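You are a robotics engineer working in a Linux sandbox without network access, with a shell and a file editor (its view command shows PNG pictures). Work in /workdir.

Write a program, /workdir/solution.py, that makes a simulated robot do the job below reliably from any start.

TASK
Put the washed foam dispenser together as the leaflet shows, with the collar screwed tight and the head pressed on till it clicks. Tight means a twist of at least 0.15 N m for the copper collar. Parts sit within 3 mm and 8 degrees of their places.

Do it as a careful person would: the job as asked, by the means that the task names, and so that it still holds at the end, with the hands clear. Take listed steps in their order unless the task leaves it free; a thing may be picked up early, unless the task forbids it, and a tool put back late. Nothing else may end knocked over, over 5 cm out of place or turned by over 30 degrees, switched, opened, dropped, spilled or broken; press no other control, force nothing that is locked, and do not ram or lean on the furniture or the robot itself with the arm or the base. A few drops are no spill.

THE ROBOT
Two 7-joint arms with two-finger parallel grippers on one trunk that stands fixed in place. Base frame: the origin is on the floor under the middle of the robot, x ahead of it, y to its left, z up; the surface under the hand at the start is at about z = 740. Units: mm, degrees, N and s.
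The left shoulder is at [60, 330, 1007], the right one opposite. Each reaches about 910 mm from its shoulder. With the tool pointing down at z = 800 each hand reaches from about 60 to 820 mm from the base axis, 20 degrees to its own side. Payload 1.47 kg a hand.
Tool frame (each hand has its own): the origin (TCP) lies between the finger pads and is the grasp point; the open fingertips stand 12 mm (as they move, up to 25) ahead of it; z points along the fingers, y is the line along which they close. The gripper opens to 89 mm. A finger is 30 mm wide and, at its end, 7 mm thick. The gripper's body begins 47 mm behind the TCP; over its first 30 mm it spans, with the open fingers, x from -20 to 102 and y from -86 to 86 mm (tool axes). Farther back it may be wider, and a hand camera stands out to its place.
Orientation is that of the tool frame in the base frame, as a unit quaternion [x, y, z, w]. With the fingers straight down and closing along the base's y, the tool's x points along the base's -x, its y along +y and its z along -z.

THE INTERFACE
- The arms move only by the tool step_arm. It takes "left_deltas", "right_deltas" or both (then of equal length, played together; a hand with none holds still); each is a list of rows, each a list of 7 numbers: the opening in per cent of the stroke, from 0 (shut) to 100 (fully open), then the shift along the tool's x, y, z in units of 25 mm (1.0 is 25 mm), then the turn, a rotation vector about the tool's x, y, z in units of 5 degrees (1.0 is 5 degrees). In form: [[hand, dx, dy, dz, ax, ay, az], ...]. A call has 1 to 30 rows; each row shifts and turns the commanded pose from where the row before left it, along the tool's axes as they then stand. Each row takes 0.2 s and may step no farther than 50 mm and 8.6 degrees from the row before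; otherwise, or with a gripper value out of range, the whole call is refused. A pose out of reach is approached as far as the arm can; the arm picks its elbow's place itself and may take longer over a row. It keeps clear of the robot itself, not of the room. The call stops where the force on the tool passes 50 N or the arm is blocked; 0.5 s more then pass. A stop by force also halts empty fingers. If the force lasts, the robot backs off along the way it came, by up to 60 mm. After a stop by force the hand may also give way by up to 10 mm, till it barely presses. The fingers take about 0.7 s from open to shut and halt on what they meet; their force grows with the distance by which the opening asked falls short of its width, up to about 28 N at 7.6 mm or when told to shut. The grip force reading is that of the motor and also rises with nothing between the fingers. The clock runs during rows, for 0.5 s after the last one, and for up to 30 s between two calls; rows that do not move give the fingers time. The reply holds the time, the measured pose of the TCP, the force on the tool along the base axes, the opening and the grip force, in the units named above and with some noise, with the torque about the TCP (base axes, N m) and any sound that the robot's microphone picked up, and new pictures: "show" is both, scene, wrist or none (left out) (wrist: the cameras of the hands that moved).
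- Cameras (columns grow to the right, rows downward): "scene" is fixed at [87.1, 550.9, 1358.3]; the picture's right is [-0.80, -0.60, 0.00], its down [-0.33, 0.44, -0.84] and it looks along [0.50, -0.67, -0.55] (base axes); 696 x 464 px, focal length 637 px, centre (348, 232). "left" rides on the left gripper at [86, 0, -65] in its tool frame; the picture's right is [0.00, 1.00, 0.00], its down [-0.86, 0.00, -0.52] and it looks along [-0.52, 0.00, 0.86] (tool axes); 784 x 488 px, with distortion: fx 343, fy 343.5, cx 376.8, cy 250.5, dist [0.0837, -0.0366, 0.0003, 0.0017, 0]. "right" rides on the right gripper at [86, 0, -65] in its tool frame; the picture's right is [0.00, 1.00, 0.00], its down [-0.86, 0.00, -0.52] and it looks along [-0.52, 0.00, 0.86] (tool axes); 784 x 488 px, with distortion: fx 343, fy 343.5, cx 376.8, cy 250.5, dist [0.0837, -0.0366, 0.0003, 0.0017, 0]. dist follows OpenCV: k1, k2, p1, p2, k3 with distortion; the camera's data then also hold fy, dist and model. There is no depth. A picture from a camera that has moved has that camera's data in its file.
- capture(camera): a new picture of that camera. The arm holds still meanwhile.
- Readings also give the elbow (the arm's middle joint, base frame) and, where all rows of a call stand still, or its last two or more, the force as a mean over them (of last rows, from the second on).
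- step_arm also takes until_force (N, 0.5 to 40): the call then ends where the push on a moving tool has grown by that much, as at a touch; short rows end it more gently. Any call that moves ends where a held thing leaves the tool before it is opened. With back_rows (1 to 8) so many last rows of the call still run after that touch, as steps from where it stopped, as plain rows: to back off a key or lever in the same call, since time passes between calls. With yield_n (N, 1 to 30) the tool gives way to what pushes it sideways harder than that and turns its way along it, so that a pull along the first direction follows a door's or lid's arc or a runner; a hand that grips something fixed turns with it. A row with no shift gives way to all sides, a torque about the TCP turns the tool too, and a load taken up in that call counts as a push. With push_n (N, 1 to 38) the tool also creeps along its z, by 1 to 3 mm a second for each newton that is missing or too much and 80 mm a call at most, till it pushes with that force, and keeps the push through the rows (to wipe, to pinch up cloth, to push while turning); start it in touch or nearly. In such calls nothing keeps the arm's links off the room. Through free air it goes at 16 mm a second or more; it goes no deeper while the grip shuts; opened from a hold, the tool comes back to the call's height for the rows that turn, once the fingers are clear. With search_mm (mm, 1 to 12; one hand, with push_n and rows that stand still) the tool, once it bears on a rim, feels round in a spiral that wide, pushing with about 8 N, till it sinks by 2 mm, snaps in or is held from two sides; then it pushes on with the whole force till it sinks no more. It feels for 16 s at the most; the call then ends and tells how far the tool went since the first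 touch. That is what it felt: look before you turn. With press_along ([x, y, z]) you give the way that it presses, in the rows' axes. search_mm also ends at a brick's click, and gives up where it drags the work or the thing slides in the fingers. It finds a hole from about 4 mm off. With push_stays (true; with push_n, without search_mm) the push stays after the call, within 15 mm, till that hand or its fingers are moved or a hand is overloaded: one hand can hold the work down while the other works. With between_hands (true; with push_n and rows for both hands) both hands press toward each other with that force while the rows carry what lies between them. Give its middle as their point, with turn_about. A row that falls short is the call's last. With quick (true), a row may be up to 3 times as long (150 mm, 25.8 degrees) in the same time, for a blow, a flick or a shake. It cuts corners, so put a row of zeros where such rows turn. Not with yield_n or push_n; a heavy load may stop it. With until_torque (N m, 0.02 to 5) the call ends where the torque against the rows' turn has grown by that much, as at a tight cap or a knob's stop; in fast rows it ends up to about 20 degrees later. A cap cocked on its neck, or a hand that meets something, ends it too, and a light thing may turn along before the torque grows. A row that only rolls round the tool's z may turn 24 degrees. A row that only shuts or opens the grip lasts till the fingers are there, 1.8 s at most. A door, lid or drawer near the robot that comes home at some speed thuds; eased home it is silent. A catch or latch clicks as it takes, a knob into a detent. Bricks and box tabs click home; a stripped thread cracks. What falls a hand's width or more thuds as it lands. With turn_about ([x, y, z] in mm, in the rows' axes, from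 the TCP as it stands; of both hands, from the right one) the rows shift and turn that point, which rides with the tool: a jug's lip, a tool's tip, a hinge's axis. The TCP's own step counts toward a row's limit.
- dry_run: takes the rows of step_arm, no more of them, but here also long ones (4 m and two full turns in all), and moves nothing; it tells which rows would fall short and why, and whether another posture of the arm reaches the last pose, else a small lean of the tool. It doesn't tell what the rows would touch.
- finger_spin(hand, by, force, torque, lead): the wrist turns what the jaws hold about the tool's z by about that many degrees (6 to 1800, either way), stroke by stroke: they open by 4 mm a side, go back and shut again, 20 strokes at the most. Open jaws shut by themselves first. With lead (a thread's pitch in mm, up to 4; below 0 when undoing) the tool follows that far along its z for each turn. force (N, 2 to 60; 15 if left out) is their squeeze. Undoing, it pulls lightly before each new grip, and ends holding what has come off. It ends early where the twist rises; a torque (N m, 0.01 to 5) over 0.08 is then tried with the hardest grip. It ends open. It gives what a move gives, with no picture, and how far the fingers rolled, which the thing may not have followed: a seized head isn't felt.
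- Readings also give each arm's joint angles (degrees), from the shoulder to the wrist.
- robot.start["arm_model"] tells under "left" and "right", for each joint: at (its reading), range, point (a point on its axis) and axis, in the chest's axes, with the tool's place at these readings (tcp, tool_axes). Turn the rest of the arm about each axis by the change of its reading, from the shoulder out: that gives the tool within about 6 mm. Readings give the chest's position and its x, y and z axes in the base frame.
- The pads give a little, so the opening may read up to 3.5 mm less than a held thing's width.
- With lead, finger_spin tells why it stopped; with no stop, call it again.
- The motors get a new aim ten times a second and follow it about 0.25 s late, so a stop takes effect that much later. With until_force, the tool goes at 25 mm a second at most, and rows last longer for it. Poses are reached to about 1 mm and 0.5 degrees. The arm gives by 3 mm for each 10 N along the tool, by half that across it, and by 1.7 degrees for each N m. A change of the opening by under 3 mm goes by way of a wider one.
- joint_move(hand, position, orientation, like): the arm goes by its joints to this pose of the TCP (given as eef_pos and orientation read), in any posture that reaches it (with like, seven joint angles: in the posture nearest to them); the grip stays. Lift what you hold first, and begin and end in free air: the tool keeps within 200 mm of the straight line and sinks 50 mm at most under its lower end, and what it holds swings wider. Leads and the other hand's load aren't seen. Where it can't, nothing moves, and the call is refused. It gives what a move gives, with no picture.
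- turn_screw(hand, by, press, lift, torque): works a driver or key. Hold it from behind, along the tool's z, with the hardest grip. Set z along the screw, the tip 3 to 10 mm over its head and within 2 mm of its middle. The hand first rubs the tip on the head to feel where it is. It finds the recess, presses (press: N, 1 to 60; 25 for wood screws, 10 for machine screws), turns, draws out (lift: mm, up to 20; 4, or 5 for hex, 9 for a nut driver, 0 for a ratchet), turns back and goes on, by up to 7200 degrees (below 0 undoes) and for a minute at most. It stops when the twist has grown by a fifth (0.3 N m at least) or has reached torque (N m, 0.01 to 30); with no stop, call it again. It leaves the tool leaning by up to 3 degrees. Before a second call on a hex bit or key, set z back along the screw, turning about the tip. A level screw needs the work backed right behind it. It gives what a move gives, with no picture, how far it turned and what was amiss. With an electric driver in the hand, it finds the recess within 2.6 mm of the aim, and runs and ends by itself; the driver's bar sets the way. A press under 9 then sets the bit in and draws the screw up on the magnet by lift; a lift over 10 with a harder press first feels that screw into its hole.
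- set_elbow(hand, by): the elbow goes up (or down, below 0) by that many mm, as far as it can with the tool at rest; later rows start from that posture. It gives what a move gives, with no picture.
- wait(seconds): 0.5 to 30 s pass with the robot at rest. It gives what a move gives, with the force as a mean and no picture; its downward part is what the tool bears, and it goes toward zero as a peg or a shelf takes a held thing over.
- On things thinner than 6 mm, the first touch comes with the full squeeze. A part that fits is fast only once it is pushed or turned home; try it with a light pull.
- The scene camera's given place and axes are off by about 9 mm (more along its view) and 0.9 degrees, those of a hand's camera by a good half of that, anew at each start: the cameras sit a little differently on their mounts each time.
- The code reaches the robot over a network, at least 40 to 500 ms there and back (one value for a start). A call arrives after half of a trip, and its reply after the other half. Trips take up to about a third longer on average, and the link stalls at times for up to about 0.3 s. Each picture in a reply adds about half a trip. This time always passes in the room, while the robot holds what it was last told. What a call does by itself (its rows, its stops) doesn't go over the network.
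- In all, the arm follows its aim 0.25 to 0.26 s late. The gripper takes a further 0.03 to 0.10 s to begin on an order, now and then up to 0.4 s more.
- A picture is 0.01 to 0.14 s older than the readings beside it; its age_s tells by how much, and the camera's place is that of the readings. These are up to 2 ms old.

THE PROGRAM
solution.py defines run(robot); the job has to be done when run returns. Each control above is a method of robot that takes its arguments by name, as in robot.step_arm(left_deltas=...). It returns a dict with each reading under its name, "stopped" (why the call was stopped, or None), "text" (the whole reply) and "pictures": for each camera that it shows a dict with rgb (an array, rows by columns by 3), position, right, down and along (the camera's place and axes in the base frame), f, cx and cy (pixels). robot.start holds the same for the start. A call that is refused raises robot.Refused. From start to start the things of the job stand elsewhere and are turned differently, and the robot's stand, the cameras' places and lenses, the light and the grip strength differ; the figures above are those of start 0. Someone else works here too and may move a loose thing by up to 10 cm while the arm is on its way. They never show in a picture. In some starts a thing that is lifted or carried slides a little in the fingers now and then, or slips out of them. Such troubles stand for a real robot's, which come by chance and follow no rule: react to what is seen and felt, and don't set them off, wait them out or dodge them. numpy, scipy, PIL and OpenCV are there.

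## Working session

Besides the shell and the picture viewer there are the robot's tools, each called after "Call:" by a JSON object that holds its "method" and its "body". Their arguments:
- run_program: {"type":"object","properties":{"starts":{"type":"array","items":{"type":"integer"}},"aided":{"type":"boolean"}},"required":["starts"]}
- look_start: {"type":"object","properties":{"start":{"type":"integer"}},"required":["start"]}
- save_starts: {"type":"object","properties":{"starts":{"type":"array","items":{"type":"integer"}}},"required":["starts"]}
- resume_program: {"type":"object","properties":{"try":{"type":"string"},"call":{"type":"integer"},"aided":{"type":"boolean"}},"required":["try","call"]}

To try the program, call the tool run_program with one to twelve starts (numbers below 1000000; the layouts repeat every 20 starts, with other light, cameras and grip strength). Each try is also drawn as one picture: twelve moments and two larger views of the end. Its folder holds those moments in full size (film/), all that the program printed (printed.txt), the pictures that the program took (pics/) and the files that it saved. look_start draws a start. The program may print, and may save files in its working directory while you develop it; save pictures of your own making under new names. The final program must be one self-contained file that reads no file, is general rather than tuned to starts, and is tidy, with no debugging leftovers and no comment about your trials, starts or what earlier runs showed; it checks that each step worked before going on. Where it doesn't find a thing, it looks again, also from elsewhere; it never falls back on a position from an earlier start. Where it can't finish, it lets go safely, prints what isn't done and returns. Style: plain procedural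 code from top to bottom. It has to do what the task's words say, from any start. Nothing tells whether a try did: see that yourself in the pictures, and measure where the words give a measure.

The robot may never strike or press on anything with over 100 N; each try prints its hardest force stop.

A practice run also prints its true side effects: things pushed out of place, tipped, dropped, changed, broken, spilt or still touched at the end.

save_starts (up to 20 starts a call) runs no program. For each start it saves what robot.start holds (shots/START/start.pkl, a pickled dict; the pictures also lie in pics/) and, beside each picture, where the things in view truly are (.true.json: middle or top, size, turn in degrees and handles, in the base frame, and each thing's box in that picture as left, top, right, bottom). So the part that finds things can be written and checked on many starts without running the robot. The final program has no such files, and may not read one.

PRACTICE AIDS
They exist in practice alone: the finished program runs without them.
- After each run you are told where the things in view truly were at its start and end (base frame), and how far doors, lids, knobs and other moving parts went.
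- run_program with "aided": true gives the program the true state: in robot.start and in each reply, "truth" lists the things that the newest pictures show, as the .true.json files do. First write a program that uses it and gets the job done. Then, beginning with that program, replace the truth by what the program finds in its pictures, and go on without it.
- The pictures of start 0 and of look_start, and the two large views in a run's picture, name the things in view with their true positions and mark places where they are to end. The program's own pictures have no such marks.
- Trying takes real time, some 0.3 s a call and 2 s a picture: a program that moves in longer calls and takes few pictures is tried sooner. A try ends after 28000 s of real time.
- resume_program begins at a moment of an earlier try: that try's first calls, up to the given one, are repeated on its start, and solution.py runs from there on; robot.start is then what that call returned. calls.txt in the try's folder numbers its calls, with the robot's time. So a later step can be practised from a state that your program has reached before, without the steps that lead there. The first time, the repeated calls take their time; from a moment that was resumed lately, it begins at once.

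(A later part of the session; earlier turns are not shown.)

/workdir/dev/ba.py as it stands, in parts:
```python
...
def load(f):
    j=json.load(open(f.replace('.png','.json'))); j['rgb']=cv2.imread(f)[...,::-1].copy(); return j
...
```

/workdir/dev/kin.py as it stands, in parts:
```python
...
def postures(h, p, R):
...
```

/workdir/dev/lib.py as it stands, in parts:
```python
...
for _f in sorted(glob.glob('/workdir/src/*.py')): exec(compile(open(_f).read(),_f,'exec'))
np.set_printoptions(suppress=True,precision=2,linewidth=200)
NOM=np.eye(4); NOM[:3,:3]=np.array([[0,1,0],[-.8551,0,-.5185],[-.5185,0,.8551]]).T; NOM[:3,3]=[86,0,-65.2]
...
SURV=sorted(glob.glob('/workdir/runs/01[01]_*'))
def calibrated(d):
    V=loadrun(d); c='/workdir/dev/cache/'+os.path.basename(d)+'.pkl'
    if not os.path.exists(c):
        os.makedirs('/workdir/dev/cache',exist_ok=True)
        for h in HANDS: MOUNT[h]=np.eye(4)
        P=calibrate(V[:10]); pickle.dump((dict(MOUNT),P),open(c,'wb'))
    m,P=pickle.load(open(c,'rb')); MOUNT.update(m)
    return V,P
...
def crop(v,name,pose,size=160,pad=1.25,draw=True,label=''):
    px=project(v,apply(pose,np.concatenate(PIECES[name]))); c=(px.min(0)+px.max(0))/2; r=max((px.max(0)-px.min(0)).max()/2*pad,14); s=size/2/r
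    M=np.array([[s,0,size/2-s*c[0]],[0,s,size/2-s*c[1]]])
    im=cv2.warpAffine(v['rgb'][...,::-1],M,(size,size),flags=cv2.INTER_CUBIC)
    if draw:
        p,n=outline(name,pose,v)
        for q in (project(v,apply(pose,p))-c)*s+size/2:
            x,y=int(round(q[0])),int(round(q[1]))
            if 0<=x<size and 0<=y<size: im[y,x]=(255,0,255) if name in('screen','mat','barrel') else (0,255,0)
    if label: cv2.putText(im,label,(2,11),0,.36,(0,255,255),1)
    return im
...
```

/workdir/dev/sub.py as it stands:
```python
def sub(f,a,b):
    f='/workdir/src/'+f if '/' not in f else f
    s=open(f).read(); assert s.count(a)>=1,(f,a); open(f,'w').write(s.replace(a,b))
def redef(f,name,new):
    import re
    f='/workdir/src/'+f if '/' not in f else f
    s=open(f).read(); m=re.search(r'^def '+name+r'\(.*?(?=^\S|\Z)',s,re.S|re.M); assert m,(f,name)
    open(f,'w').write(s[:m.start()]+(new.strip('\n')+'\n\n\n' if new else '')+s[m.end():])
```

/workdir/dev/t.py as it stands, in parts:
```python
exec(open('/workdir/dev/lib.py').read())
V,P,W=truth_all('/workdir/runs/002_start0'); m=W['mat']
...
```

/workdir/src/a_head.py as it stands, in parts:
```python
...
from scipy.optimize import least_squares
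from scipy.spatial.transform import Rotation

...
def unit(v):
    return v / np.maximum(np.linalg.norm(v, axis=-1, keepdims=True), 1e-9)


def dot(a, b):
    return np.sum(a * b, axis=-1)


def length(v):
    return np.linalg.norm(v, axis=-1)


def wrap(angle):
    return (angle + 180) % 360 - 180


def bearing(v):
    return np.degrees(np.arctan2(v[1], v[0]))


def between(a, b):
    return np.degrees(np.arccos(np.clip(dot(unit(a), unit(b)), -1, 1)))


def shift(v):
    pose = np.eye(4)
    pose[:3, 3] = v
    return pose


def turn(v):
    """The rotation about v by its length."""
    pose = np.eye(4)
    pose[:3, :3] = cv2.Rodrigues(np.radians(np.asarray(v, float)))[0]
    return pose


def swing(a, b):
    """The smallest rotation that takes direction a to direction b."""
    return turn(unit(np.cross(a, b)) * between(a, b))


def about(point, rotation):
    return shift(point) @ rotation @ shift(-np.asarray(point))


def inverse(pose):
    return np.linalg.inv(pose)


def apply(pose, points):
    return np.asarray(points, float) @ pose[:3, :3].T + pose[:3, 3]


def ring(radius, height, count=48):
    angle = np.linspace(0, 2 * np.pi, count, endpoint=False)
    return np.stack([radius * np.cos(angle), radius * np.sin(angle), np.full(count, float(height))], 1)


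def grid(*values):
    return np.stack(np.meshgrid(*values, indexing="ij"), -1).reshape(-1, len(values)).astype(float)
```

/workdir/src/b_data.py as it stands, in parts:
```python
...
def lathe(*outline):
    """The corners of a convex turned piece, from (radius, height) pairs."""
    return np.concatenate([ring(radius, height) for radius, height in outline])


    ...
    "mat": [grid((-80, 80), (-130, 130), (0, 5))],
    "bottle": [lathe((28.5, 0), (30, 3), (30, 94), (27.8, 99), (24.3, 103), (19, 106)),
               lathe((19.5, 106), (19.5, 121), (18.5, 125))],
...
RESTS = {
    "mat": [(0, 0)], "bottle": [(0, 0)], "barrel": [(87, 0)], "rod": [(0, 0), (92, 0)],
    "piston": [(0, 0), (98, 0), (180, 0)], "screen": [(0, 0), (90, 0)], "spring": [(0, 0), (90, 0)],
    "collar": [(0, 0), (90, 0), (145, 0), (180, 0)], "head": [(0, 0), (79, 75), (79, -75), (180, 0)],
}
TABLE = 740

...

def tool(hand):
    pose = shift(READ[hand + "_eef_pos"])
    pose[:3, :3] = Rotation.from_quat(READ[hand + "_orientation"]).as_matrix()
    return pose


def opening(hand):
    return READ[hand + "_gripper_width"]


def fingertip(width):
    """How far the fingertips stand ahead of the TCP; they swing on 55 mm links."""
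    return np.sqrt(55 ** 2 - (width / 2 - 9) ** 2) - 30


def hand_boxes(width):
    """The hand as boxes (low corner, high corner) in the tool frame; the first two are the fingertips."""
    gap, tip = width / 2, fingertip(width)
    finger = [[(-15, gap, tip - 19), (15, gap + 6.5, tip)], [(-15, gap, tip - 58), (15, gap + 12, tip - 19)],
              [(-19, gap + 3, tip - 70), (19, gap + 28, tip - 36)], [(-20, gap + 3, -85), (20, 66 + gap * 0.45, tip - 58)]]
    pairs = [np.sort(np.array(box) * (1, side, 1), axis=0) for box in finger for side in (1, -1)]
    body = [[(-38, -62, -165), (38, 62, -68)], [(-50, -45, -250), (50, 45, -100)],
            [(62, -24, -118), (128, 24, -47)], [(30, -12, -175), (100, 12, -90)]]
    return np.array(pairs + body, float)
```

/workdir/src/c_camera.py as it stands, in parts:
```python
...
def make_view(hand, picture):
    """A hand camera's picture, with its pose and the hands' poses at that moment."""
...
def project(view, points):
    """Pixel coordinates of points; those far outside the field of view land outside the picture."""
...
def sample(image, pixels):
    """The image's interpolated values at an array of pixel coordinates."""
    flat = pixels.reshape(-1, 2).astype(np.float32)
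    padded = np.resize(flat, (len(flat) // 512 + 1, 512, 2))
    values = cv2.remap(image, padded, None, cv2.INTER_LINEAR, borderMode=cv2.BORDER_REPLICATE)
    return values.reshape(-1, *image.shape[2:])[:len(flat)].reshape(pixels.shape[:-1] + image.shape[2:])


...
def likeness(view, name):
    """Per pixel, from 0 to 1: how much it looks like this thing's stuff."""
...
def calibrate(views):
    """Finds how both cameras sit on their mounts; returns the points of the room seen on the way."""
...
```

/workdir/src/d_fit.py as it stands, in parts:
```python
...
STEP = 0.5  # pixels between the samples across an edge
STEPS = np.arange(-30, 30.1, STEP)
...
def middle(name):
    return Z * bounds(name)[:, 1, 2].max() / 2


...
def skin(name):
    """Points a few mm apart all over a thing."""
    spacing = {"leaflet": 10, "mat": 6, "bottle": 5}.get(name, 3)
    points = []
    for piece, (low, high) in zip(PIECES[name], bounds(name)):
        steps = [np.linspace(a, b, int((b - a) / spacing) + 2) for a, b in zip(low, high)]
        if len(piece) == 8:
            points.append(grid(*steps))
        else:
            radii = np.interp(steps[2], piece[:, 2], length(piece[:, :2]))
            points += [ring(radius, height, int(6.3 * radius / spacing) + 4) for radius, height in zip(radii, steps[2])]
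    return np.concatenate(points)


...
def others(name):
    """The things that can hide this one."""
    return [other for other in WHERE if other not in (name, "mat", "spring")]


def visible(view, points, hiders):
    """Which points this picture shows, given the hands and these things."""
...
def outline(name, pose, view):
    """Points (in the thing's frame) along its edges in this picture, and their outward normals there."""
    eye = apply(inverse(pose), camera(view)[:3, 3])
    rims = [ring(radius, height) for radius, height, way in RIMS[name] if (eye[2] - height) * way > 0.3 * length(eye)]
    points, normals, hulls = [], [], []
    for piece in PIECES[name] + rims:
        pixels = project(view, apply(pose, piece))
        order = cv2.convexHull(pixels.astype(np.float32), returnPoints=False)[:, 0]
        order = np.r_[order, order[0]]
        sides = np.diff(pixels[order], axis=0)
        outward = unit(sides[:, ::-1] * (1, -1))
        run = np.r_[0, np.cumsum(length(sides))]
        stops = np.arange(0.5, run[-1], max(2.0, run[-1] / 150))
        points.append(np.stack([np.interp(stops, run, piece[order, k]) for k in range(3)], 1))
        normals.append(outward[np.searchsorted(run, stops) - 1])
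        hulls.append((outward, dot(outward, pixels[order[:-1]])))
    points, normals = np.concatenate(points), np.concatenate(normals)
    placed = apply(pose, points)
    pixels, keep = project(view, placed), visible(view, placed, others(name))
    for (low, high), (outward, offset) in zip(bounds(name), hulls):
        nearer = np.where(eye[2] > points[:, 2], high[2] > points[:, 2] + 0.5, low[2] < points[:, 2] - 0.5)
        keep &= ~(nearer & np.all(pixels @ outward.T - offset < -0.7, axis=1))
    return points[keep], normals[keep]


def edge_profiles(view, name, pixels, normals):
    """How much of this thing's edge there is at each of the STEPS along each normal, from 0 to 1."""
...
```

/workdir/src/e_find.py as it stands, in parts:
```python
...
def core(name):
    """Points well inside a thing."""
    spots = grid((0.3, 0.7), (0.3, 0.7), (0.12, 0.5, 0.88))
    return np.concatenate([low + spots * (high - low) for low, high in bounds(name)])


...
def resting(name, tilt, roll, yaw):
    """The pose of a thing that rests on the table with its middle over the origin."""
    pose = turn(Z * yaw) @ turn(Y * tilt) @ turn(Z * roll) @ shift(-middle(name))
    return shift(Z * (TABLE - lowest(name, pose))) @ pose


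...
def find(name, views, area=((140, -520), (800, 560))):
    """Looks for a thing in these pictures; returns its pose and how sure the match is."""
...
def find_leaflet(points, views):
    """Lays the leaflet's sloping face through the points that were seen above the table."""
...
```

View /workdir/v/a.png

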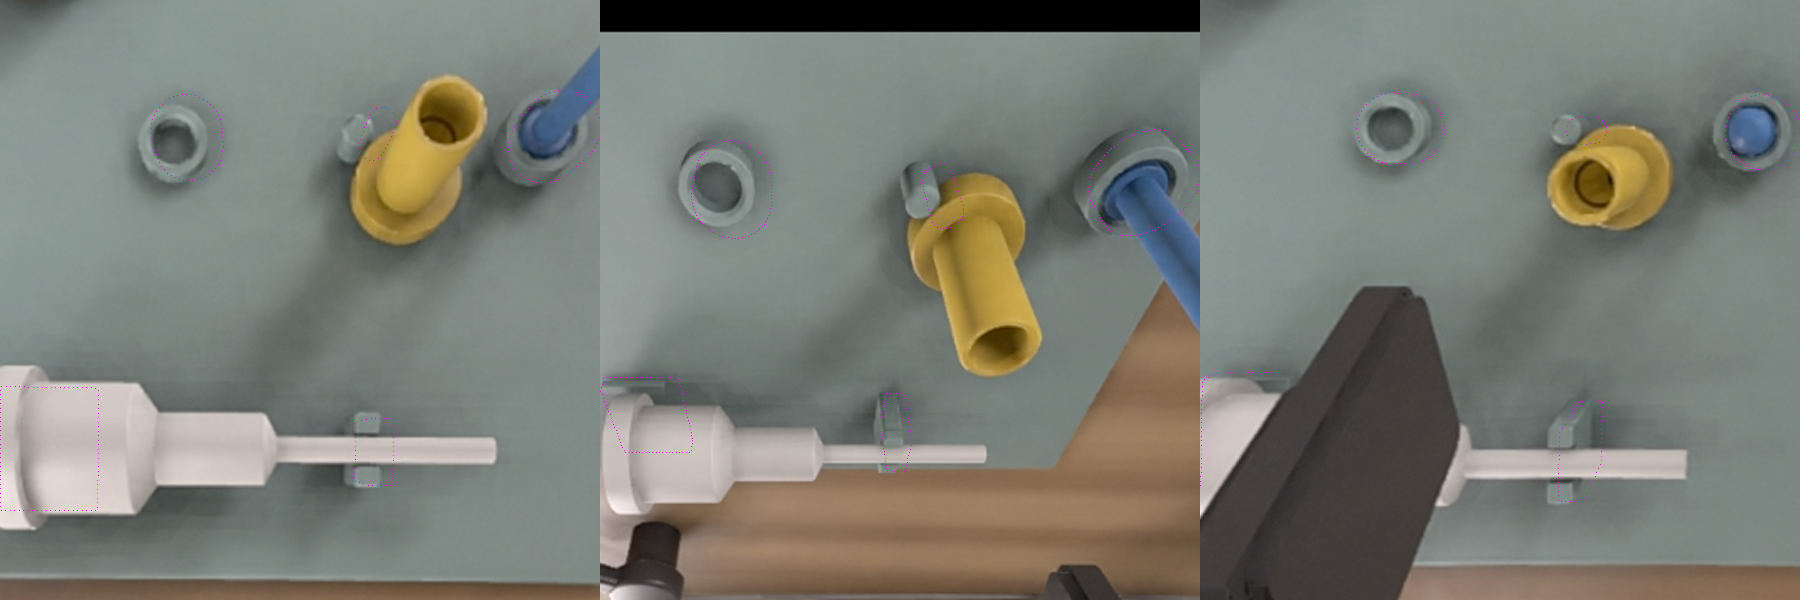

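```bash
cd /workdir && python3 - <<'E'
exec(open('dev/sub.py').read())
s=open('src/b_data.py').read()
s=s[:s.index('TABLE = 740')]+'''# Where a part can be gripped: the lowest and the highest place for the pads, and its width there.
GRIPS = {
    "barrel": [(107, 118, 38.4)], "rod": [(53, 64, 8)], "spring": [(23, 36, 12.4)], "piston": [(29, 47, 16)],
    "screen": [(13.5, 22, 10.5)], "collar": [(9, 23, 47.3)], "head": [(20, 34, 30), (-10, 20, 21.8)],
}
# Heights over the bottle's foot: of a part's foot once it is seated, and of what it has to pass over
# on its way there. The third figure is how far it may be left to slide home by itself.
SEATS = {
    "barrel": (15, 125, 18), "rod": (72, 133, 25), "spring": (82, 138, 40), "piston": (118, 138, 2),
    "screen": (150.5, 165, 7), "collar": (120, 173, 1), "head": (153, 173, 1),
}
TABLE = 740

HANDS = ("left", "right")
SIDE = {"left": 1, "right": -1}
OTHER = {"left": "right", "right": "left"}
WIDE = 88.7

READ = {}  # the newest readings
AIM = {}  # each hand's commanded pose
JAWS = {}  # each hand's commanded opening
HELD = {}  # what a hand holds, and that thing's pose in the tool frame
MOUNT = {}  # how each camera sits, against its given place
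LAST_VIEW = {}  # each camera's newest picture
WHERE = {}  # the poses of the things that are not in a hand


'''+s[s.index('def tool('):]
s=s.replace('''    "bottle": [lathe(''','''    "stands": [grid((-44, -26), (96, 114), (5, 15)), grid((-39, -31), (54, 62), (5, 20)), grid((-43, -27), (4, 20), (5, 13)),
               grid((37, 53), (56, 62), (5, 26)), grid((26, 64), (-38, -12), (5, 8))],
    "bottle": [lathe(''')
s=s.replace('[(62, -24, -118), (128, 24, -47)],','[(62, -24, -77), (103, 24, -47)], [(62, -24, -118), (128, 24, -77)],')
open('src/b_data.py','w').write(s)
sub('d_fit.py','(name, "mat", "spring")','(name, "mat", "stands", "spring")')
sub('d_fit.py','"mat": 6','"mat": 4')
sub('a_head.py','from scipy.spatial.transform','from scipy.spatial.distance import cdist\nfrom scipy.spatial.transform')
sub('/workdir/dev/lib.py','np.set_print','MOUNT.update({h:np.eye(4) for h in HANDS})\nnp.set_print')
E
cat > src/f_arm.py <<'E'
# ------------------------------------------------------------------ the arms' reach and room

UPPER, UPPER_SET, FORE, FORE_SET, WRIST_SET, WRIST_TO_TOOL = 293, 52.5, 342.5, 77.5, 76, 247
LIMITS = np.array([[-175, -116, -175, -3, -175, -95, -175], [175, 118, 175, 181, 175, 178, 175]])


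def shoulder(hand):
    return np.array([60, 330 * SIDE[hand], 1007.0])


def mirror(hand):
    return np.array([-SIDE[hand], 1] * 3 + [-SIDE[hand]])


def joints_now(hand):
    return np.array(READ[hand + "_joint angles"], float)


def pointing(place, yaw, pitch=0):
    """A tool pose with the camera's side toward yaw; the fingers point down, or lean that way by pitch."""
    return shift(place) @ turn(Z * yaw) @ turn(-Y * pitch) @ turn(X * 180)


def parked(hand):
    return pointing((240, 520 * SIDE[hand], 1060), 60 * SIDE[hand])


def skeleton(hand, joints):
    """The tool's pose at these joint angles, and the arm as balls (middle and radius)."""
    q = joints * mirror(hand)
    elbow = shift(shoulder(hand)) @ turn(Z * q[0]) @ turn(Y * q[1]) @ turn(Z * q[2]) @ shift([UPPER_SET, 0, UPPER])
    wrist = elbow @ turn(Y * q[3]) @ shift([-FORE_SET, 0, FORE])
    flange = wrist @ turn(Z * q[4]) @ turn(Y * q[5]) @ shift([-WRIST_SET, 0, 0])
    middles = np.r_[np.linspace(shoulder(hand), elbow[:3, 3], 4), apply(wrist, grid([0], [0], range(-300, 1, 60))),
                    apply(flange, [[0, 0, 0]])]
    return flange @ shift(Z * WRIST_TO_TOOL) @ turn(Z * (q[6] + 180)), np.c_[middles, [60] * 9 + [72, 55]]


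def posture(hand, pose, near=None):
    """The most comfortable joint angles for a tool pose, and their cost (infinite out of reach)."""
    roll = np.tile(np.radians(np.arange(-174.0, 175)), 2)
    branch = np.repeat([1, -1], len(roll) // 2)
    out = np.outer(np.cos(roll), pose[:3, 0]) - np.outer(np.sin(roll), pose[:3, 1])
    hinge = np.cross(out, pose[:3, 2])
    span = pose[:3, 3] - WRIST_TO_TOOL * pose[:3, 2] - WRIST_SET * out - shoulder(hand)
    far, ahead = length(span), unit(span)
    up = unit(Z - ahead * ahead[:, 2:])
    across = np.cross(up, ahead)
    a, b = np.hypot(UPPER, UPPER_SET), np.hypot(FORE, FORE_SET)
    with np.errstate(invalid="ignore", divide="ignore"):
        rise = np.arccos((a * a + far * far - b * b) / (2 * a * far)) + np.arctan2(UPPER_SET, UPPER)
        dip = np.arccos((b * b + far * far - a * a) / (2 * b * far)) + np.arctan2(FORE_SET, FORE)
        c, s = dot(hinge, up), dot(hinge, across)
        swivel = np.arctan2(s, c) + branch * np.arccos(dot(hinge, ahead) / np.tan(dip) / np.hypot(c, s))
    bend = up * np.c_[np.cos(swivel)] + across * np.c_[np.sin(swivel)]
    upper = ahead * np.c_[np.cos(rise)] + bend * np.c_[np.sin(rise)]
    fore = ahead * np.c_[np.cos(dip)] - bend * np.c_[np.sin(dip)]
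    knee, pivot = np.cross(bend, ahead), unit(np.cross(Z, upper))
    pivot *= np.c_[np.sign(dot(pivot, knee))]

    def angle(u, v, axis):
        return np.arctan2(dot(np.cross(u, v), axis), dot(u, v))

    q = mirror(hand) * np.degrees(np.c_[angle(Y, pivot, Z), angle(Z, upper, pivot), angle(pivot, knee, upper), rise + dip,
                                        angle(knee, hinge, fore), angle(fore, pose[:3, 2], hinge), roll])
    room = np.minimum(q - LIMITS[0], LIMITS[1] - q).min(1)
    cost = ((wrap(np.degrees(swivel)) / 25) ** 2 + short(room, 30, 10) + short(-far, -610, 15)
            + short(abs(q[:, 5]), 25, 8) + (q[:, 4] / 150) ** 2 + (q[:, 2] / 60) ** 2)
    cost[~np.isfinite(cost) | (room < 5) | (far > 640)] = np.inf
    best = np.argmin(cost if near is None else cost + np.nansum(((q - near) / 30) ** 2, axis=1))
    return q[best], cost[best]


def short(value, wanted, scale):
    """A cost for falling short of a wanted value."""
    return (np.maximum(0, wanted - value) / scale) ** 2


def balls(points, radius=0):
    return np.c_[points, np.full(len(points), radius)]


def things(*left_out):
    """The things in the room as small balls."""
    return balls(np.concatenate([np.zeros((1, 3))] + [apply(pose, skin(name)) for name, pose in WHERE.items()
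                                                      if name not in left_out]))


def arm_at(hand, pose, width, joints):
    """An arm with its hand and load as balls."""
    points = [grid(*(np.linspace(a, b, int((b - a) / 14) + 2) for a, b in box.T)) for box in hand_boxes(width)]
    if hand in HELD:
        points.append(apply(HELD[hand][1], skin(HELD[hand][0])))
    return np.r_[balls(apply(pose, np.concatenate(points))), skeleton(hand, joints)[1]]


def arm_now(hand):
    return arm_at(hand, tool(hand), opening(hand), joints_now(hand))


def arm_parked(hand):
    return arm_at(hand, parked(hand), WIDE, posture(hand, parked(hand))[0])


def hand_gaps(pose, width, obstacles):
    """The room that the fingers' ends have, and the room of the rest of the hand."""
    boxes, local = hand_boxes(width), apply(inverse(pose), obstacles[:, :3])
    close = np.all(abs(local - (39, 0, -112)) < obstacles[:, 3:] + (130, 125, 180), axis=1)
    centres, halves = boxes.mean(1), np.ptp(boxes, axis=1) / 2
    outside = abs(local[close, None] - centres) - halves
    gaps = (length(np.maximum(outside, 0)) + np.minimum(outside.max(2), 0) - obstacles[close, 3:]).min(0, initial=40)
    gaps = np.minimum(gaps, apply(pose, centres)[:, 2] - halves @ abs(pose[2, :3]) - TABLE)
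    return gaps[:4].min(), gaps[4:].min()


def ball_gap(own, obstacles):
    gaps = cdist(own[:, :3], obstacles[:, :3]) - obstacles[:, 3]
    return (np.minimum(gaps.min(1), own[:, 2] - TABLE) - own[:, 3]).min()


def crowding(hand, pose, width, joints, obstacles):
    """A cost for coming close to obstacles; infinite where something would touch."""
    ends, rest = hand_gaps(pose, width, obstacles)
    arm = ball_gap(skeleton(hand, joints)[1], obstacles)
    if ends < 0.5 or rest < 3 or arm < 5:
        return np.inf
    return short(ends, 5, 3) + short(rest, 22, 9) + short(arm, 50, 20)


def easiest(hand, options, width, obstacles, rise=0):
    """Of several (cost, tool pose) options the one with the least cost in all: (cost, pose, joints).

    The hand must also be free to go straight up from there by rise.
    """
    reached = [(cost + effort, pose, joints) for cost, pose in options for joints, effort in [posture(hand, pose)]]
    best = (np.inf, None, None)
    for cost, pose, joints in sorted(reached, key=lambda option: option[0]):
        if cost >= best[0]:
            break
        cost += crowding(hand, pose, width, joints, obstacles)
        if rise and cost < best[0]:
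            above = shift(Z * rise) @ pose
            raised, effort = posture(hand, above, joints)
            smooth = effort < np.inf and abs(raised - joints).max() < 45
            cost += (effort + crowding(hand, above, width, raised, obstacles)) / 3 if smooth else np.inf
        if cost < best[0]:
            best = (cost, pose, joints)
    return best


def path_room(hand, start, end, obstacles):
    """The least room that the arm and its load have between two postures."""
    room = 40
    for joints in np.linspace(start, end, int(abs(end - start).max() / 5) + 4)[1:-1]:
        pose, arm = skeleton(hand, joints)
        if hand in HELD:
            arm = np.r_[arm, balls(apply(pose @ HELD[hand][1], skin(HELD[hand][0])[::9]))]
        room = min(room, *hand_gaps(pose, opening(hand), obstacles), ball_gap(arm, obstacles))
    return room


def route(hand, goal, joints):
    """Stops (pose and joints) on a clear way to a goal: straight, or else over the top."""
    obstacles = np.r_[things(), arm_now(OTHER[hand])]
    stops = {"start": (tool(hand), joints_now(hand)), "goal": (goal, joints)}
    for end, rise in itertools.product(("start", "goal"), (70, 150)):
        pose = shift(Z * rise + unit(shoulder(hand) - stops[end][0][:3, 3]) * (rise - 70) / 2) @ stops[end][0]
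        raised, cost = posture(hand, pose, stops[end][1])
        stops[end, rise] = (pose, raised) if cost < np.inf else stops[end]
    stops["aside"] = (parked(hand), posture(hand, parked(hand))[0])
    ways = [[]]
    for rise in (70, 150):
        ways += [[("start", rise)], [("goal", rise)], [("start", rise), ("goal", rise)]]
    ways.append([("start", 150), "aside", ("goal", 150)])
    leg = functools.cache(lambda a, b: path_room(hand, stops[a][1], stops[b][1], obstacles))
    enough = min(22, leg("start", "start") - 2, leg("goal", "goal") - 2)
    rooms = []
    for way in ways:
        rooms.append(min(leg(a, b) for a, b in zip(["start"] + way, way + ["goal"])))
        if rooms[-1] >= enough:
            break
    if max(rooms) < min(enough, 1):
        raise RuntimeError(f"the {hand} arm has no clear way")
    return [stops[stop] for stop in ways[np.argmax(rooms)] + ["goal"]]


E
cat > src/g_move.py <<'E'
# ------------------------------------------------------------------ moving and looking


def row(hand, step=np.eye(4)):
    spin = Rotation.from_matrix(step[:3, :3]).as_rotvec(degrees=True)
    return [float(value) for value in (np.clip(100 * JAWS[hand] / WIDE, 0, 100), *step[:3, 3] / 25, *spin / 5)]


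def play(robot, hand, rows, goal, **options):
    """Runs rows that are to end at goal; tells whether they did."""
    READ.update(robot.step_arm(**{hand + "_deltas": rows}, **options))
    arrived = not READ["stopped"] and length((tool(hand) - goal)[:3, 3]) < 5
    AIM[hand] = goal if arrived else tool(hand)
    return arrived


def glide(robot, hand, goal, stride=25, **options):
    """Moves the tool in a straight line; tells whether it got there."""
    start = AIM[hand]
    way = (goal - start)[:3, 3]
    spin = Rotation.from_matrix(start[:3, :3].T @ goal[:3, :3]).as_rotvec(degrees=True)
    count = min(30, int(max(length(way) / stride, length(spin) / 7)) + 1)
    poses = [shift(way * share) @ start @ turn(spin * share) for share in np.linspace(0, 1, count + 1)]
    return play(robot, hand, [row(hand, inverse(a) @ b) for a, b in zip(poses, poses[1:])], goal, **options)


def lift(robot, hand, by, **options):
    return glide(robot, hand, shift(Z * by) @ AIM[hand], **options)


def set_jaws(robot, hand, width):
    if width != JAWS[hand]:
        JAWS[hand] = width
        play(robot, hand, [row(hand)] * 2, AIM[hand])


def travel(robot, hand, goal, near=None):
    """Takes a hand through free air to a pose, in the posture nearest to the given one."""
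    if np.allclose(goal, AIM[hand], atol=0.01):
        return
    joints, cost = posture(hand, goal, near)
    if cost == np.inf:
        raise RuntimeError(f"a place is out of the {hand} arm's reach")
    for pose, like in route(hand, goal, joints):
        for _ in range(2):
            READ.update(robot.joint_move(hand=hand, position=pose[:3, 3].tolist(), like=like.tolist(),
                                         orientation=Rotation.from_matrix(pose[:3, :3]).as_quat().tolist()))
            AIM[hand] = tool(hand)
            if length((tool(hand) - pose)[:3, 3]) < 4:
                break
        else:
            raise RuntimeError(f"the {hand} arm was held up")
        AIM[hand] = pose


def look(robot, hand):
    LAST_VIEW[hand] = make_view(hand, robot.capture(camera=hand)["pictures"][hand])
    return LAST_VIEW[hand]


def look_at(robot, hand, points, name, seen=(), elevation=35, distance=200):
    """Takes a picture of some points of a thing, from a side that the pictures seen so far don't cover."""
    centre, old = points.mean(0), LAST_VIEW[hand]
    lens = inverse(old["hands"][hand][0]) @ old["given"]
    options = []
    for side, up, far, roll in itertools.product(range(0, 360, 20), (-12, 0, 15), (0, 50, 120), (0, 90, 180, 270)):
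        eye = shift(centre) @ turn(Z * side) @ turn(Y * (90 - elevation - up)) @ shift(Z * (distance + far))
        pose = eye @ turn(X * 180) @ turn(Z * roll) @ inverse(lens)
        if pose[2, 2] < -0.3:
            trial = dict(old, given=pose @ lens, hands={OTHER[hand]: (tool(OTHER[hand]), opening(OTHER[hand]))})
            apart = min([abs(wrap(side - bearing(view["given"][:3, 3] - centre))) for view in seen], default=90)
            cost = 12 * (1 - visible(trial, points, others(name)).mean()) + short(min(apart, 190 - apart), 70, 22)
            options.append((cost + far / 50 + abs(up) / 25 + length((pose - tool(hand))[:3, 3]) / 400, pose))
    cost, pose, joints = easiest(hand, options, WIDE, np.r_[things(), arm_now(OTHER[hand])] + (0, 0, 0, 12))
    if pose is None:
        raise RuntimeError(f"the {hand} camera can't get a view of the {name}")
    travel(robot, hand, pose, joints)
    set_jaws(robot, hand, WIDE)
    return look(robot, hand)


def survey(robot, aside=0):
    """Pictures of the whole table by the free hands, each from four places."""
    views = []
    for hand in HANDS:
        if hand not in HELD:
            travel(robot, OTHER[hand], parked(OTHER[hand]))
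            for x, y, yaw, pitch in ((450, 30, -80, 10), (470, 150, 0, 20), (450, 230, 80, 5), (350, 250, 135, -5)):
                travel(robot, hand, pointing((x - abs(aside) / 2, (y + aside) * SIDE[hand], 1040), yaw * SIDE[hand], pitch))
                set_jaws(robot, hand, WIDE)
                views.append(look(robot, hand))
    return views


E
cat > src/h_job.py <<'E'
# ------------------------------------------------------------------ knowing where things are

SURE = 0.33  # the least sureness of a match that is acted on


def tilt_of(pose):
    return between(pose[:3, 2], Z)


def upright(name, pose):
    """The pose set plumb where it differs from that by no more than a fit's noise."""
    return about(apply(pose, middle(name)), swing(pose[:3, 2], Z)) @ pose if tilt_of(pose) < 4.5 else pose


def search(robot, names, views=None):
    """Finds these things on the table, looking again from other places while one is missing."""
    for aside in (0, 130, -70, 60):
        views = views or survey(robot, aside)
        for name in names:
            WHERE.pop(name, None)
        for name in [name for name in RESTS if name in names]:
            pose, sure = find(name, views)
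            if sure > SURE:
                WHERE[name] = upright(name, pose)
        names, views = [name for name in names if name not in WHERE], None
        if not names:
            return
    raise RuntimeError("can't find the " + " and the ".join(names))


def level_cameras():
    """Slides the cameras along the tools till the things that stand are as high as table and mat put them."""
    errors = []
    for name in ("bottle", "spring", "piston", "screen", "collar", "head"):
        if tilt_of(WHERE[name]) < 1:
            on_mat = np.all(abs(apply(inverse(WHERE["mat"]), WHERE[name][:3, 3])[:2]) < (80, 130))
            errors.append(WHERE[name][2, 3] - TABLE - 5 * on_mat)
    for hand in HANDS:
        MOUNT[hand] = shift(np.median(errors) * np.array([0, -0.52, 0.86])) @ MOUNT[hand]
    for name in ("bottle", *SEATS):
        WHERE[name] = shift(-Z * np.median(errors)) @ WHERE[name]


def first_look(robot):
    views = list(LAST_VIEW.values()) + survey(robot)
    find_leaflet(calibrate(views), views)
    search(robot, list(RESTS), views)
    level_cameras()
    flipped = apply(inverse(WHERE["mat"]), WHERE["rod"][:3, 3])[1] < 0
    WHERE["stands"] = WHERE["mat"] @ turn(Z * 180 * flipped)


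def slid(name, views, slack=3):
    """A resting thing's pose, fitted along the table only, and how sure that is."""
    pose, edges = fit(name, WHERE[name], views, (slack, slack, 0, 0, 0, 0), np.eye(4))
    return pose, edges.mean() * colour_match(name, pose, views)


# ------------------------------------------------------------------ choosing a grasp


def seat(name, height=None):
    """The pose of a part on the bottle's axis: where it belongs, or with its foot at a height over the bottle's."""
    return shift([*WHERE["bottle"][:2, 3], TABLE + (SEATS[name][0] if height is None else height)])


def grasps(name):
    """Ways to hold a part: a cost, the tool's pose in the part's frame and the width gripped."""
    for (low, high, width), lean in itertools.product(GRIPS[name], (0, 20, -20, 35, -35, 45, -45, 55, -55, 90, -90)):
        way, tip = np.sign(lean), fingertip(width)
        if abs(lean) == 90:
            exits = [(-15 * way, tip - depth, short(depth, 6, 3)) for depth in (9, 6, 3.5, 2, 0.5)]
        else:
            exits = [(x * way, tip, (x / 8) ** 2) for x in ((0, -6, 5, 8, 10.5) if lean else (0,))]
        for x, z, cost in exits:
            yield cost + (lean / 45) ** 2, shift(Z * low) @ turn(X * 180) @ turn(Y * lean) @ shift([-x, 0, -z]), width


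def pick_options(name, grasp, width):
    """The turns of a grasp about the part's axis that come from above and in which only the pads meet the part."""
    level = bearing(WHERE[name][2, :2])
    for spin in range(0, 360, 15):
        turned = turn(Z * (level + spin)) @ grasp
        pose = WHERE[name] @ turned
        if pose[2, 2] < -0.5 and abs(pose[2, 1]) < 0.25:
            if name != "head" or hand_gaps(shift(Z * 2000) @ turned, width, balls(skin(name) + Z * 2000))[0] > -0.5:
                yield (pose[2, 1] / 0.2) ** 2 + (name == "head") * (turned[0, 1] / 0.6) ** 2, pose


def release_height(name, grasp, width, obstacles):
    """How far over its seat a part has to be let go for the fingers to stay clear, or None."""
    for height in range(SEATS[name][2] + 1):
        ends, rest = hand_gaps(shift(Z * height) @ seat(name) @ grasp, width, obstacles)
        if ends > 1.2 and rest > 4:
            return height
    return None


def free_spots(name):
    """Clear places on the table that both hands reach, the best first."""
    spots = grid(range(300, 561, 20), range(-160, 241, 20), [TABLE])
    room = cdist(spots[:, :2], things(name, "mat")[:, :2]).min(1)
    edge = (abs(apply(inverse(WHERE["mat"]), spots)[:, :2]) - (80, 130)).max(1)
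    spots[:, 2] = 5 * (edge < 0)
    nearest = min(WHERE["mat"][0, 3] - 60, WHERE["bottle"][0, 3])
    cost = short(room, 75, 15) + short(abs(edge), 40, 8) + short(spots[:, 0], nearest, 5) + length(spots - (400, 60, 0)) / 100
    return spots[np.argsort(cost)]


def plan(name, direct):
    """The best way to take a part to its seat, or else to a place and a rest from which that can be done."""
    best, spot = {"cost": np.inf}, free_spots(name)[0]
    obstacles = {hand: np.r_[things(name), arm_parked(OTHER[hand])] for hand in HANDS}
    for (cost, grasp, width), hand in itertools.product(sorted(grasps(name), key=lambda option: option[0]), HANDS):
        if cost >= best["cost"]:
            break
        options = list(pick_options(name, grasp, width))
        for gape in (width + 18, width + 7):
            effort, pick, pick_joints = easiest(hand, options, gape, obstacles[hand], 60)
            if effort < np.inf:
                break
            cost += 1
        if cost + effort >= best["cost"]:
            continue
        grasp = inverse(WHERE[name]) @ pick
        if direct:
            height = release_height(name, grasp, width, obstacles[hand])
            ends = [] if height is None else [(height / 25, shift(Z * height) @ seat(name))]
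        else:
            ends = [(tilt / 15, shift(spot) @ resting(name, tilt, roll, 0)) for tilt, roll in RESTS[name] if tilt < 100]
        options = [(extra, about(apply(end, middle(name)), turn(Z * spin)) @ end @ grasp)
                   for extra, end in ends for spin in range(0, 360, 15)]
        rise = SEATS[name][1] + 25 - SEATS[name][0] if direct else 60
        more, place, place_joints = easiest(hand, options, width + 8, obstacles[hand], rise)
        if cost + effort + more < best["cost"]:
            best = {"cost": cost + effort + more, "hand": hand, "grasp": grasp, "width": width, "gape": gape,
                    "pick_joints": pick_joints, "end": place @ inverse(grasp), "place_joints": place_joints}
    return best


# ------------------------------------------------------------------ carrying a part to its seat


def holding(hand, width):
    return abs(opening(hand) - width) < 3.6


def pick_up(robot, name, way):
    """Grips and lifts a part; tells whether the hand has it."""
    hand = way["hand"]
    travel(robot, OTHER[hand], parked(OTHER[hand]))
    travel(robot, hand, shift(Z * 55) @ WHERE[name] @ way["grasp"], way["pick_joints"])
    pose, sure = slid(name, [look(robot, hand)])
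    if sure < 0.25 or length((pose - WHERE[name])[:3, 3]) > 5:
        return False
    WHERE[name] = pose
    set_jaws(robot, hand, way["gape"])
    if not glide(robot, hand, pose @ way["grasp"], until_force=3):
        lift(robot, hand, 1)
    if length((tool(hand) - pose @ way["grasp"])[:3, 3]) < 5:
        set_jaws(robot, hand, 0)
    if JAWS[hand] == 0 and holding(hand, way["width"]):
        HELD[hand] = (name, inverse(way["grasp"]))
        del WHERE[name]
    else:
        set_jaws(robot, hand, way["gape"])
    lift(robot, hand, 60, stride=12)
    return still_held(hand, way["width"])


def still_held(hand, width):
    if not holding(hand, width):
        HELD.pop(hand, None)
    return hand in HELD


def follow_bottle(views, done):
    """Fits the bottle with the parts that are in it; tells whether it still is about where it was."""
    pose, sure = slid("bottle", views)
    if sure < 0.2:
        return False
    step = shift((pose - WHERE["bottle"])[:3, 3])
    for name in ("bottle", *done):
        WHERE[name] = step @ WHERE[name]
    return True


def mouth(name, views):
    """The middle of the opening that a part goes into or over."""
    host = {"barrel": "bottle", "screen": "piston", "head": "piston"}.get(name, "barrel")
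    WHERE[host] = slid(host, views, 1)[0]
    return WHERE[host][:2, 3]


def fit_held(hand, views, slack):
    """Measures how the part sits in the fingers."""
    name, within = HELD[hand]
    pose, _ = fit(name, tool(hand) @ within, views, np.array([3, 0.6, 3, 0.7, 5, 0]) * slack, tool(hand))
    HELD[hand] = (name, inverse(tool(hand)) @ pose)


def plumb(hand, foot):
    """The tool's pose that holds the part upright with its foot at this place."""
    part = tool(hand) @ HELD[hand][1]
    return shift(foot) @ swing(part[:3, 2], Z) @ shift(-part[:3, 3]) @ tool(hand)


def insert(robot, name, way, done):
    """Carries the held part to the bottle, lines it up under both cameras and lowers it; tells whether it went in."""
    hand, watcher, entry = way["hand"], OTHER[way["hand"]], TABLE + SEATS[name][1]
    while True:
        hover = shift(np.r_[WHERE["bottle"][:2, 3], entry + 22] - way["end"][:3, 3]) @ way["end"] @ way["grasp"]
        travel(robot, hand, hover, way["place_joints"])
        if not still_held(hand, way["width"]):
            return False
        axis = apply(seat(name, SEATS[name][1]), grid([0], [0], (3, 12, 22, 30)))
        views = [look(robot, hand)]
        views.append(look_at(robot, watcher, axis, name, views, distance=230 if name == "barrel" else 190))
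        if follow_bottle(views, done):
            break
        find_bottle(robot, done)
        travel(robot, watcher, parked(watcher))
    fit_held(hand, views, 1.3)
    glide(robot, hand, plumb(hand, [*mouth(name, views), entry + 5]))
    for attempt in range(7):
        views = [look(robot, hand), look(robot, watcher)]
        if not still_held(hand, way["width"]):
            return False
        fit_held(hand, views, 0.6)
        target = mouth(name, views) + ring(0.8, 0, 5)[attempt % 5, :2] * (attempt > 1)
        height = release_height(name, inverse(HELD[hand][1]), way["width"], things())
        depth = seat(name)[2, 3] + (SEATS[name][2] if height is None else height)
        glide(robot, hand, plumb(hand, [*target, foot_height(hand)]))
        glide(robot, hand, plumb(hand, [*target, depth]), stride=3, until_force=2.5)
        if foot_height(hand) < depth + 3:
            return True
        lift(robot, hand, 4)
    return False


def foot_height(hand):
    return (tool(hand) @ HELD[hand][1])[2, 3]


def let_go(robot, hand, width):
    """Opens the fingers a little and draws the hand up."""
    name, within = HELD.pop(hand)
    WHERE[name] = tool(hand) @ within
    set_jaws(robot, hand, width + 10)
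    lift(robot, hand, 45, stride=12)
    set_jaws(robot, hand, max(55, width + 10))


def find_bottle(robot, done):
    before = WHERE["bottle"]
    inside = {name: WHERE.pop(name) for name in done}
    search(robot, ["bottle"])
    for name, pose in inside.items():
        WHERE[name] = shift((WHERE["bottle"] - before)[:3, 3] * (1, 1, 0)) @ pose


def put_down(robot, name, way):
    hand, goal = way["hand"], way["end"] @ way["grasp"]
    travel(robot, hand, shift(Z * 45) @ goal, way["place_joints"])
    if still_held(hand, way["width"]):
        glide(robot, hand, shift(-Z * 3) @ goal, stride=3, until_force=2)
        let_go(robot, hand, way["width"])


def seated(robot, name):
    views = [look(robot, hand) for hand in HANDS]
    pose, edges = fit(name, seat(name), views, (1, 1, 3, 2, 2, 0))
    print(name, "seat", (pose - seat(name))[:3, 3].round(1), tilt_of(pose).round(1), edges.mean().round(2), len(edges))
    WHERE[name] = seat(name)
    return True


def bring(robot, name, done):
    """Gets a part into its seat, starting over wherever it is moved, dropped or caught."""
    for _ in range(8):
        way = plan(name, True)
        if way["cost"] < 25:
            if pick_up(robot, name, way) and insert(robot, name, way, done):
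                let_go(robot, way["hand"], way["width"])
                if seated(robot, name):
                    return
            elif HELD:
                raise RuntimeError(f"the {name} won't go in")
        else:
            way = plan(name, False)
            if way["cost"] == np.inf:
                raise RuntimeError(f"there is no way to grip the {name}")
            if pick_up(robot, name, way):
                put_down(robot, name, way)
        search(robot, [part for part in SEATS if part not in done])
    raise RuntimeError(f"the {name} won't go in")


E
python3 - <<'E'
exec(open('/workdir/dev/sub.py').read())
redef('d_fit.py','fit','''
def fit(name, pose, views, spread, axes=None):
    """Moves a thing's pose till its edges lie on those of the pictures; returns it and how well each bit does.

    spread says how far off the pose may be along and about the axes of a frame, the thing's own if none is given.
    """
    axes = (pose if axes is None else axes)[:3, :3]
    random, moved = np.random.default_rng(1), np.zeros(6)
    for scale in (1, 0.4, 0.15):
        centre, tables, levers = apply(pose, middle(name)), [], []
        for view in views:
            points, normals = outline(name, pose, view)
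            if len(points) > 5:
                nudged = [points + axis * 0.1 for axis in axes.T]
                nudged += [points + np.cross(axis, points - centre) * np.radians(0.1) for axis in axes.T]
                levers.append(dot(project(view, nudged) - project(view, points), normals) * 10)
                tables.append(edge_profiles(view, name, project(view, points), normals))
        if not tables:
            return pose, np.zeros(1)
        table, lever = np.concatenate(tables), np.concatenate(levers, 1) * np.c_[list(spread)] / STEP
        mean, scatter = np.zeros(6), np.eye(6) * scale
        for _ in range(8):
            tries = mean + random.standard_normal((300, 6)) @ scatter
            slide = tries @ lever
            blurred = ndimage.gaussian_filter1d(table, np.clip(0.2 * slide.std(0).mean(), 0.5, 4), axis=1)
            column = np.clip(np.rint(slide).astype(int) + len(STEPS) // 2, 0, len(STEPS) - 1)
            scores = blurred[np.arange(len(table)), column]
            best = np.argsort(0.004 * dot(tries + moved, tries + moved) - scores.mean(1))[:24]
            mean, scatter = tries[best].mean(0), np.linalg.cholesky(np.cov(tries[best].T) * 1.3 + 1e-8 * np.eye(6)).T
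        step, moved = mean * spread, moved + mean
        pose = shift(axes @ step[:3]) @ about(centre, turn(axes @ step[3:])) @ pose
    return pose, scores[best[0]]
''')
sub('d_fit.py',"Points (in the thing's frame) along its edges","Points along a thing's edges")
sub('d_fit.py','return points[keep], normals[keep]','return placed[keep], normals[keep]')
sub('/workdir/dev/lib.py','project(v,apply(pose,p))','project(v,p)')
redef('e_find.py','refine','''
def colour_match(name, pose, views):
    """How well the thing's colour fills this pose in the pictures, from 0 to 1."""
    points = apply(pose, core(name))
    looks = [sample(likeness(view, name), project(view, points))[visible(view, points, others(name))] for view in views]
    return np.concatenate([np.zeros(1)] + looks).mean() ** 0.5


def refine(name, pose, views, slack=1.0):
    """Fits a thing in all its freedoms; returns its pose, how sure the match is (0 to 1) and its weight."""
    spread = {"mat": (12, 12, 0, 0, 0, 6), "bottle": (5, 5, 2, 0, 0, 0), "head": (3, 3, 3, 6, 6, 10),
              "barrel": (3, 3, 5, 5, 5, 0)}.get(name, (3, 3, 3, 7, 7, 0))
    pose, edges = fit(name, pose, views, np.array(spread) * slack)
    edges = edges * colour_match(name, pose, views)
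    return pose, edges.mean(), np.sum(edges - 0.15)
''')
sub('b_data.py',''' "spring": [(0, 0), (90, 0)],
''','\n')
sub('b_data.py','''(79, -75), (180, 0)],
''','''(79, -75), (180, 0)],
    "spring": [(0, 0), (90, 0)],
''')
E
cat > dev/tplan.py <<'E'
exec(open('/workdir/dev/lib.py').read())
for d in SURV[int(sys.argv[1])::2]:
    V,P=calibrated(d); c='/workdir/dev/cache/F_'+os.path.basename(d)+'.pkl'; WHERE.clear()
    if not os.path.exists(c):
        find_leaflet(P,V); search(None,list(RESTS),V); level_cameras()
        WHERE["stands"] = WHERE["mat"] @ turn(Z * 180 * (apply(inverse(WHERE["mat"]), WHERE["rod"][:3, 3])[1] < 0))
        pickle.dump(dict(WHERE),open(c,'wb'))
    WHERE.update(pickle.load(open(c,'rb'))); s=d[-7:]; t=time.time()
    for n in SEATS:
        w=plan(n,True)
        if w['cost']>25: w=plan(n,False); s+=' RELAY'
        s+=' %s %.1f'%(n[:3],w['cost'])
        if 'hand' in w: s+='%s%d'%(w['hand'][0],round(np.degrees(np.arctan2(w['grasp'][2,0],-w['grasp'][2,2]))))+'n'*int(w['gape']-w['width']<10)
        WHERE[n]=seat(n)
    print(s,'t',round(time.time()-t),flush=True)
E
export OMP_NUM_THREADS=1 OPENBLAS_NUM_THREADS=1; (python3 dev/tplan.py 0 & python3 dev/tplan.py 1; wait)
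```

```text
_start4 bar 1.2r-35 rod 1.7l-35 spr 2.7l-20 pis 0.0l0 scr 0.8l-20 col 0.0l0 hea 0.2r-20 t 23
_start5 bar 1.7l-45 rod 2.0l-20 spr 2.2l0 pis 0.0l0 scr 10.2l90 col 0.0l0 hea 0.2l-20 t 23
_start6 bar 2.2r-45 rod 2.1l-20 spr 2.2l0 pis 0.1r0 scr 0.8l20 col 0.0r0 hea 0.5r-20 t 24
_start9 bar 1.9l-55 rod 2.1l-20 spr 2.3l0 pis 0.2l-20 scr 0.8l20 col 0.0l0 RELAY hea 11.1r55 t 32
start15 bar 1.4r-35 rod 2.1l-20 spr 2.3l0 pis 0.0l0 scr 6.3l-35 col 0.0l0 hea 0.3r20 t 24
_start2 bar 1.5r-35 rod 2.0l-20 spr 2.2r0 pis 0.0r0 scr 0.8l-20 col 0.0r0 hea 0.0r0 t 30
start20 bar 2.3r-55 rod 2.1l20 spr 2.2r0 pis 0.0l0 scr 0.8l-20 col 0.0l0 hea 0.0r0 t 25
start21 bar 1.5r-35 rod 2.1l-20 spr 2.2l0 pis 0.0l0 scr 0.8l-20 col 0.0l0 hea 0.0l0 t 23
start23 bar 1.6r-35 rod 2.0l-20 spr 2.2r0 pis 0.0r0 scr 0.8l20 col 0.0l0 hea 0.0r0 t 22
start27 bar 2.1r-45 rod 2.0l-20 spr 2.4l0 pis 0.0l0 scr 0.8l-20 col 0.2r20 hea 0.3l-20 t 24
start28 bar 1.3r-35 rod 2.0l-20 spr 2.7l0 pis 0.0l0 scr 0.8l-20 col 0.2l20 hea 0.2r-20 t 25
start32 bar 1.6l-45 rod 2.0l-20 spr 2.2l0 pis 0.0l0 scr 0.8r20 col 0.0l0 hea 0.0l0 t 26
start33 bar 1.8r-45 rod 2.1l-20 spr 2.7l20 pis 0.1l0 scr 0.8r20 col 0.1l0 hea 0.2l-20 t 25
start36 bar 1.2r-35 rod 2.1l-20 spr 2.2r0 pis 0.0l0 scr 0.8l-20 col 0.2l0 hea 0.0l0 t 25
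start37 bar 1.6l-45 rod 2.0l-20 spr 2.2r0 pis 0.0r0 scr 0.8l-20 col 0.0r0 hea 0.0r0 t 24
start38 bar 2.7r55 rod 2.1l-20 spr 2.2l0 pis 0.0l0 scr 0.8l-20 col 0.0l0 hea 0.2l20 t 23
```

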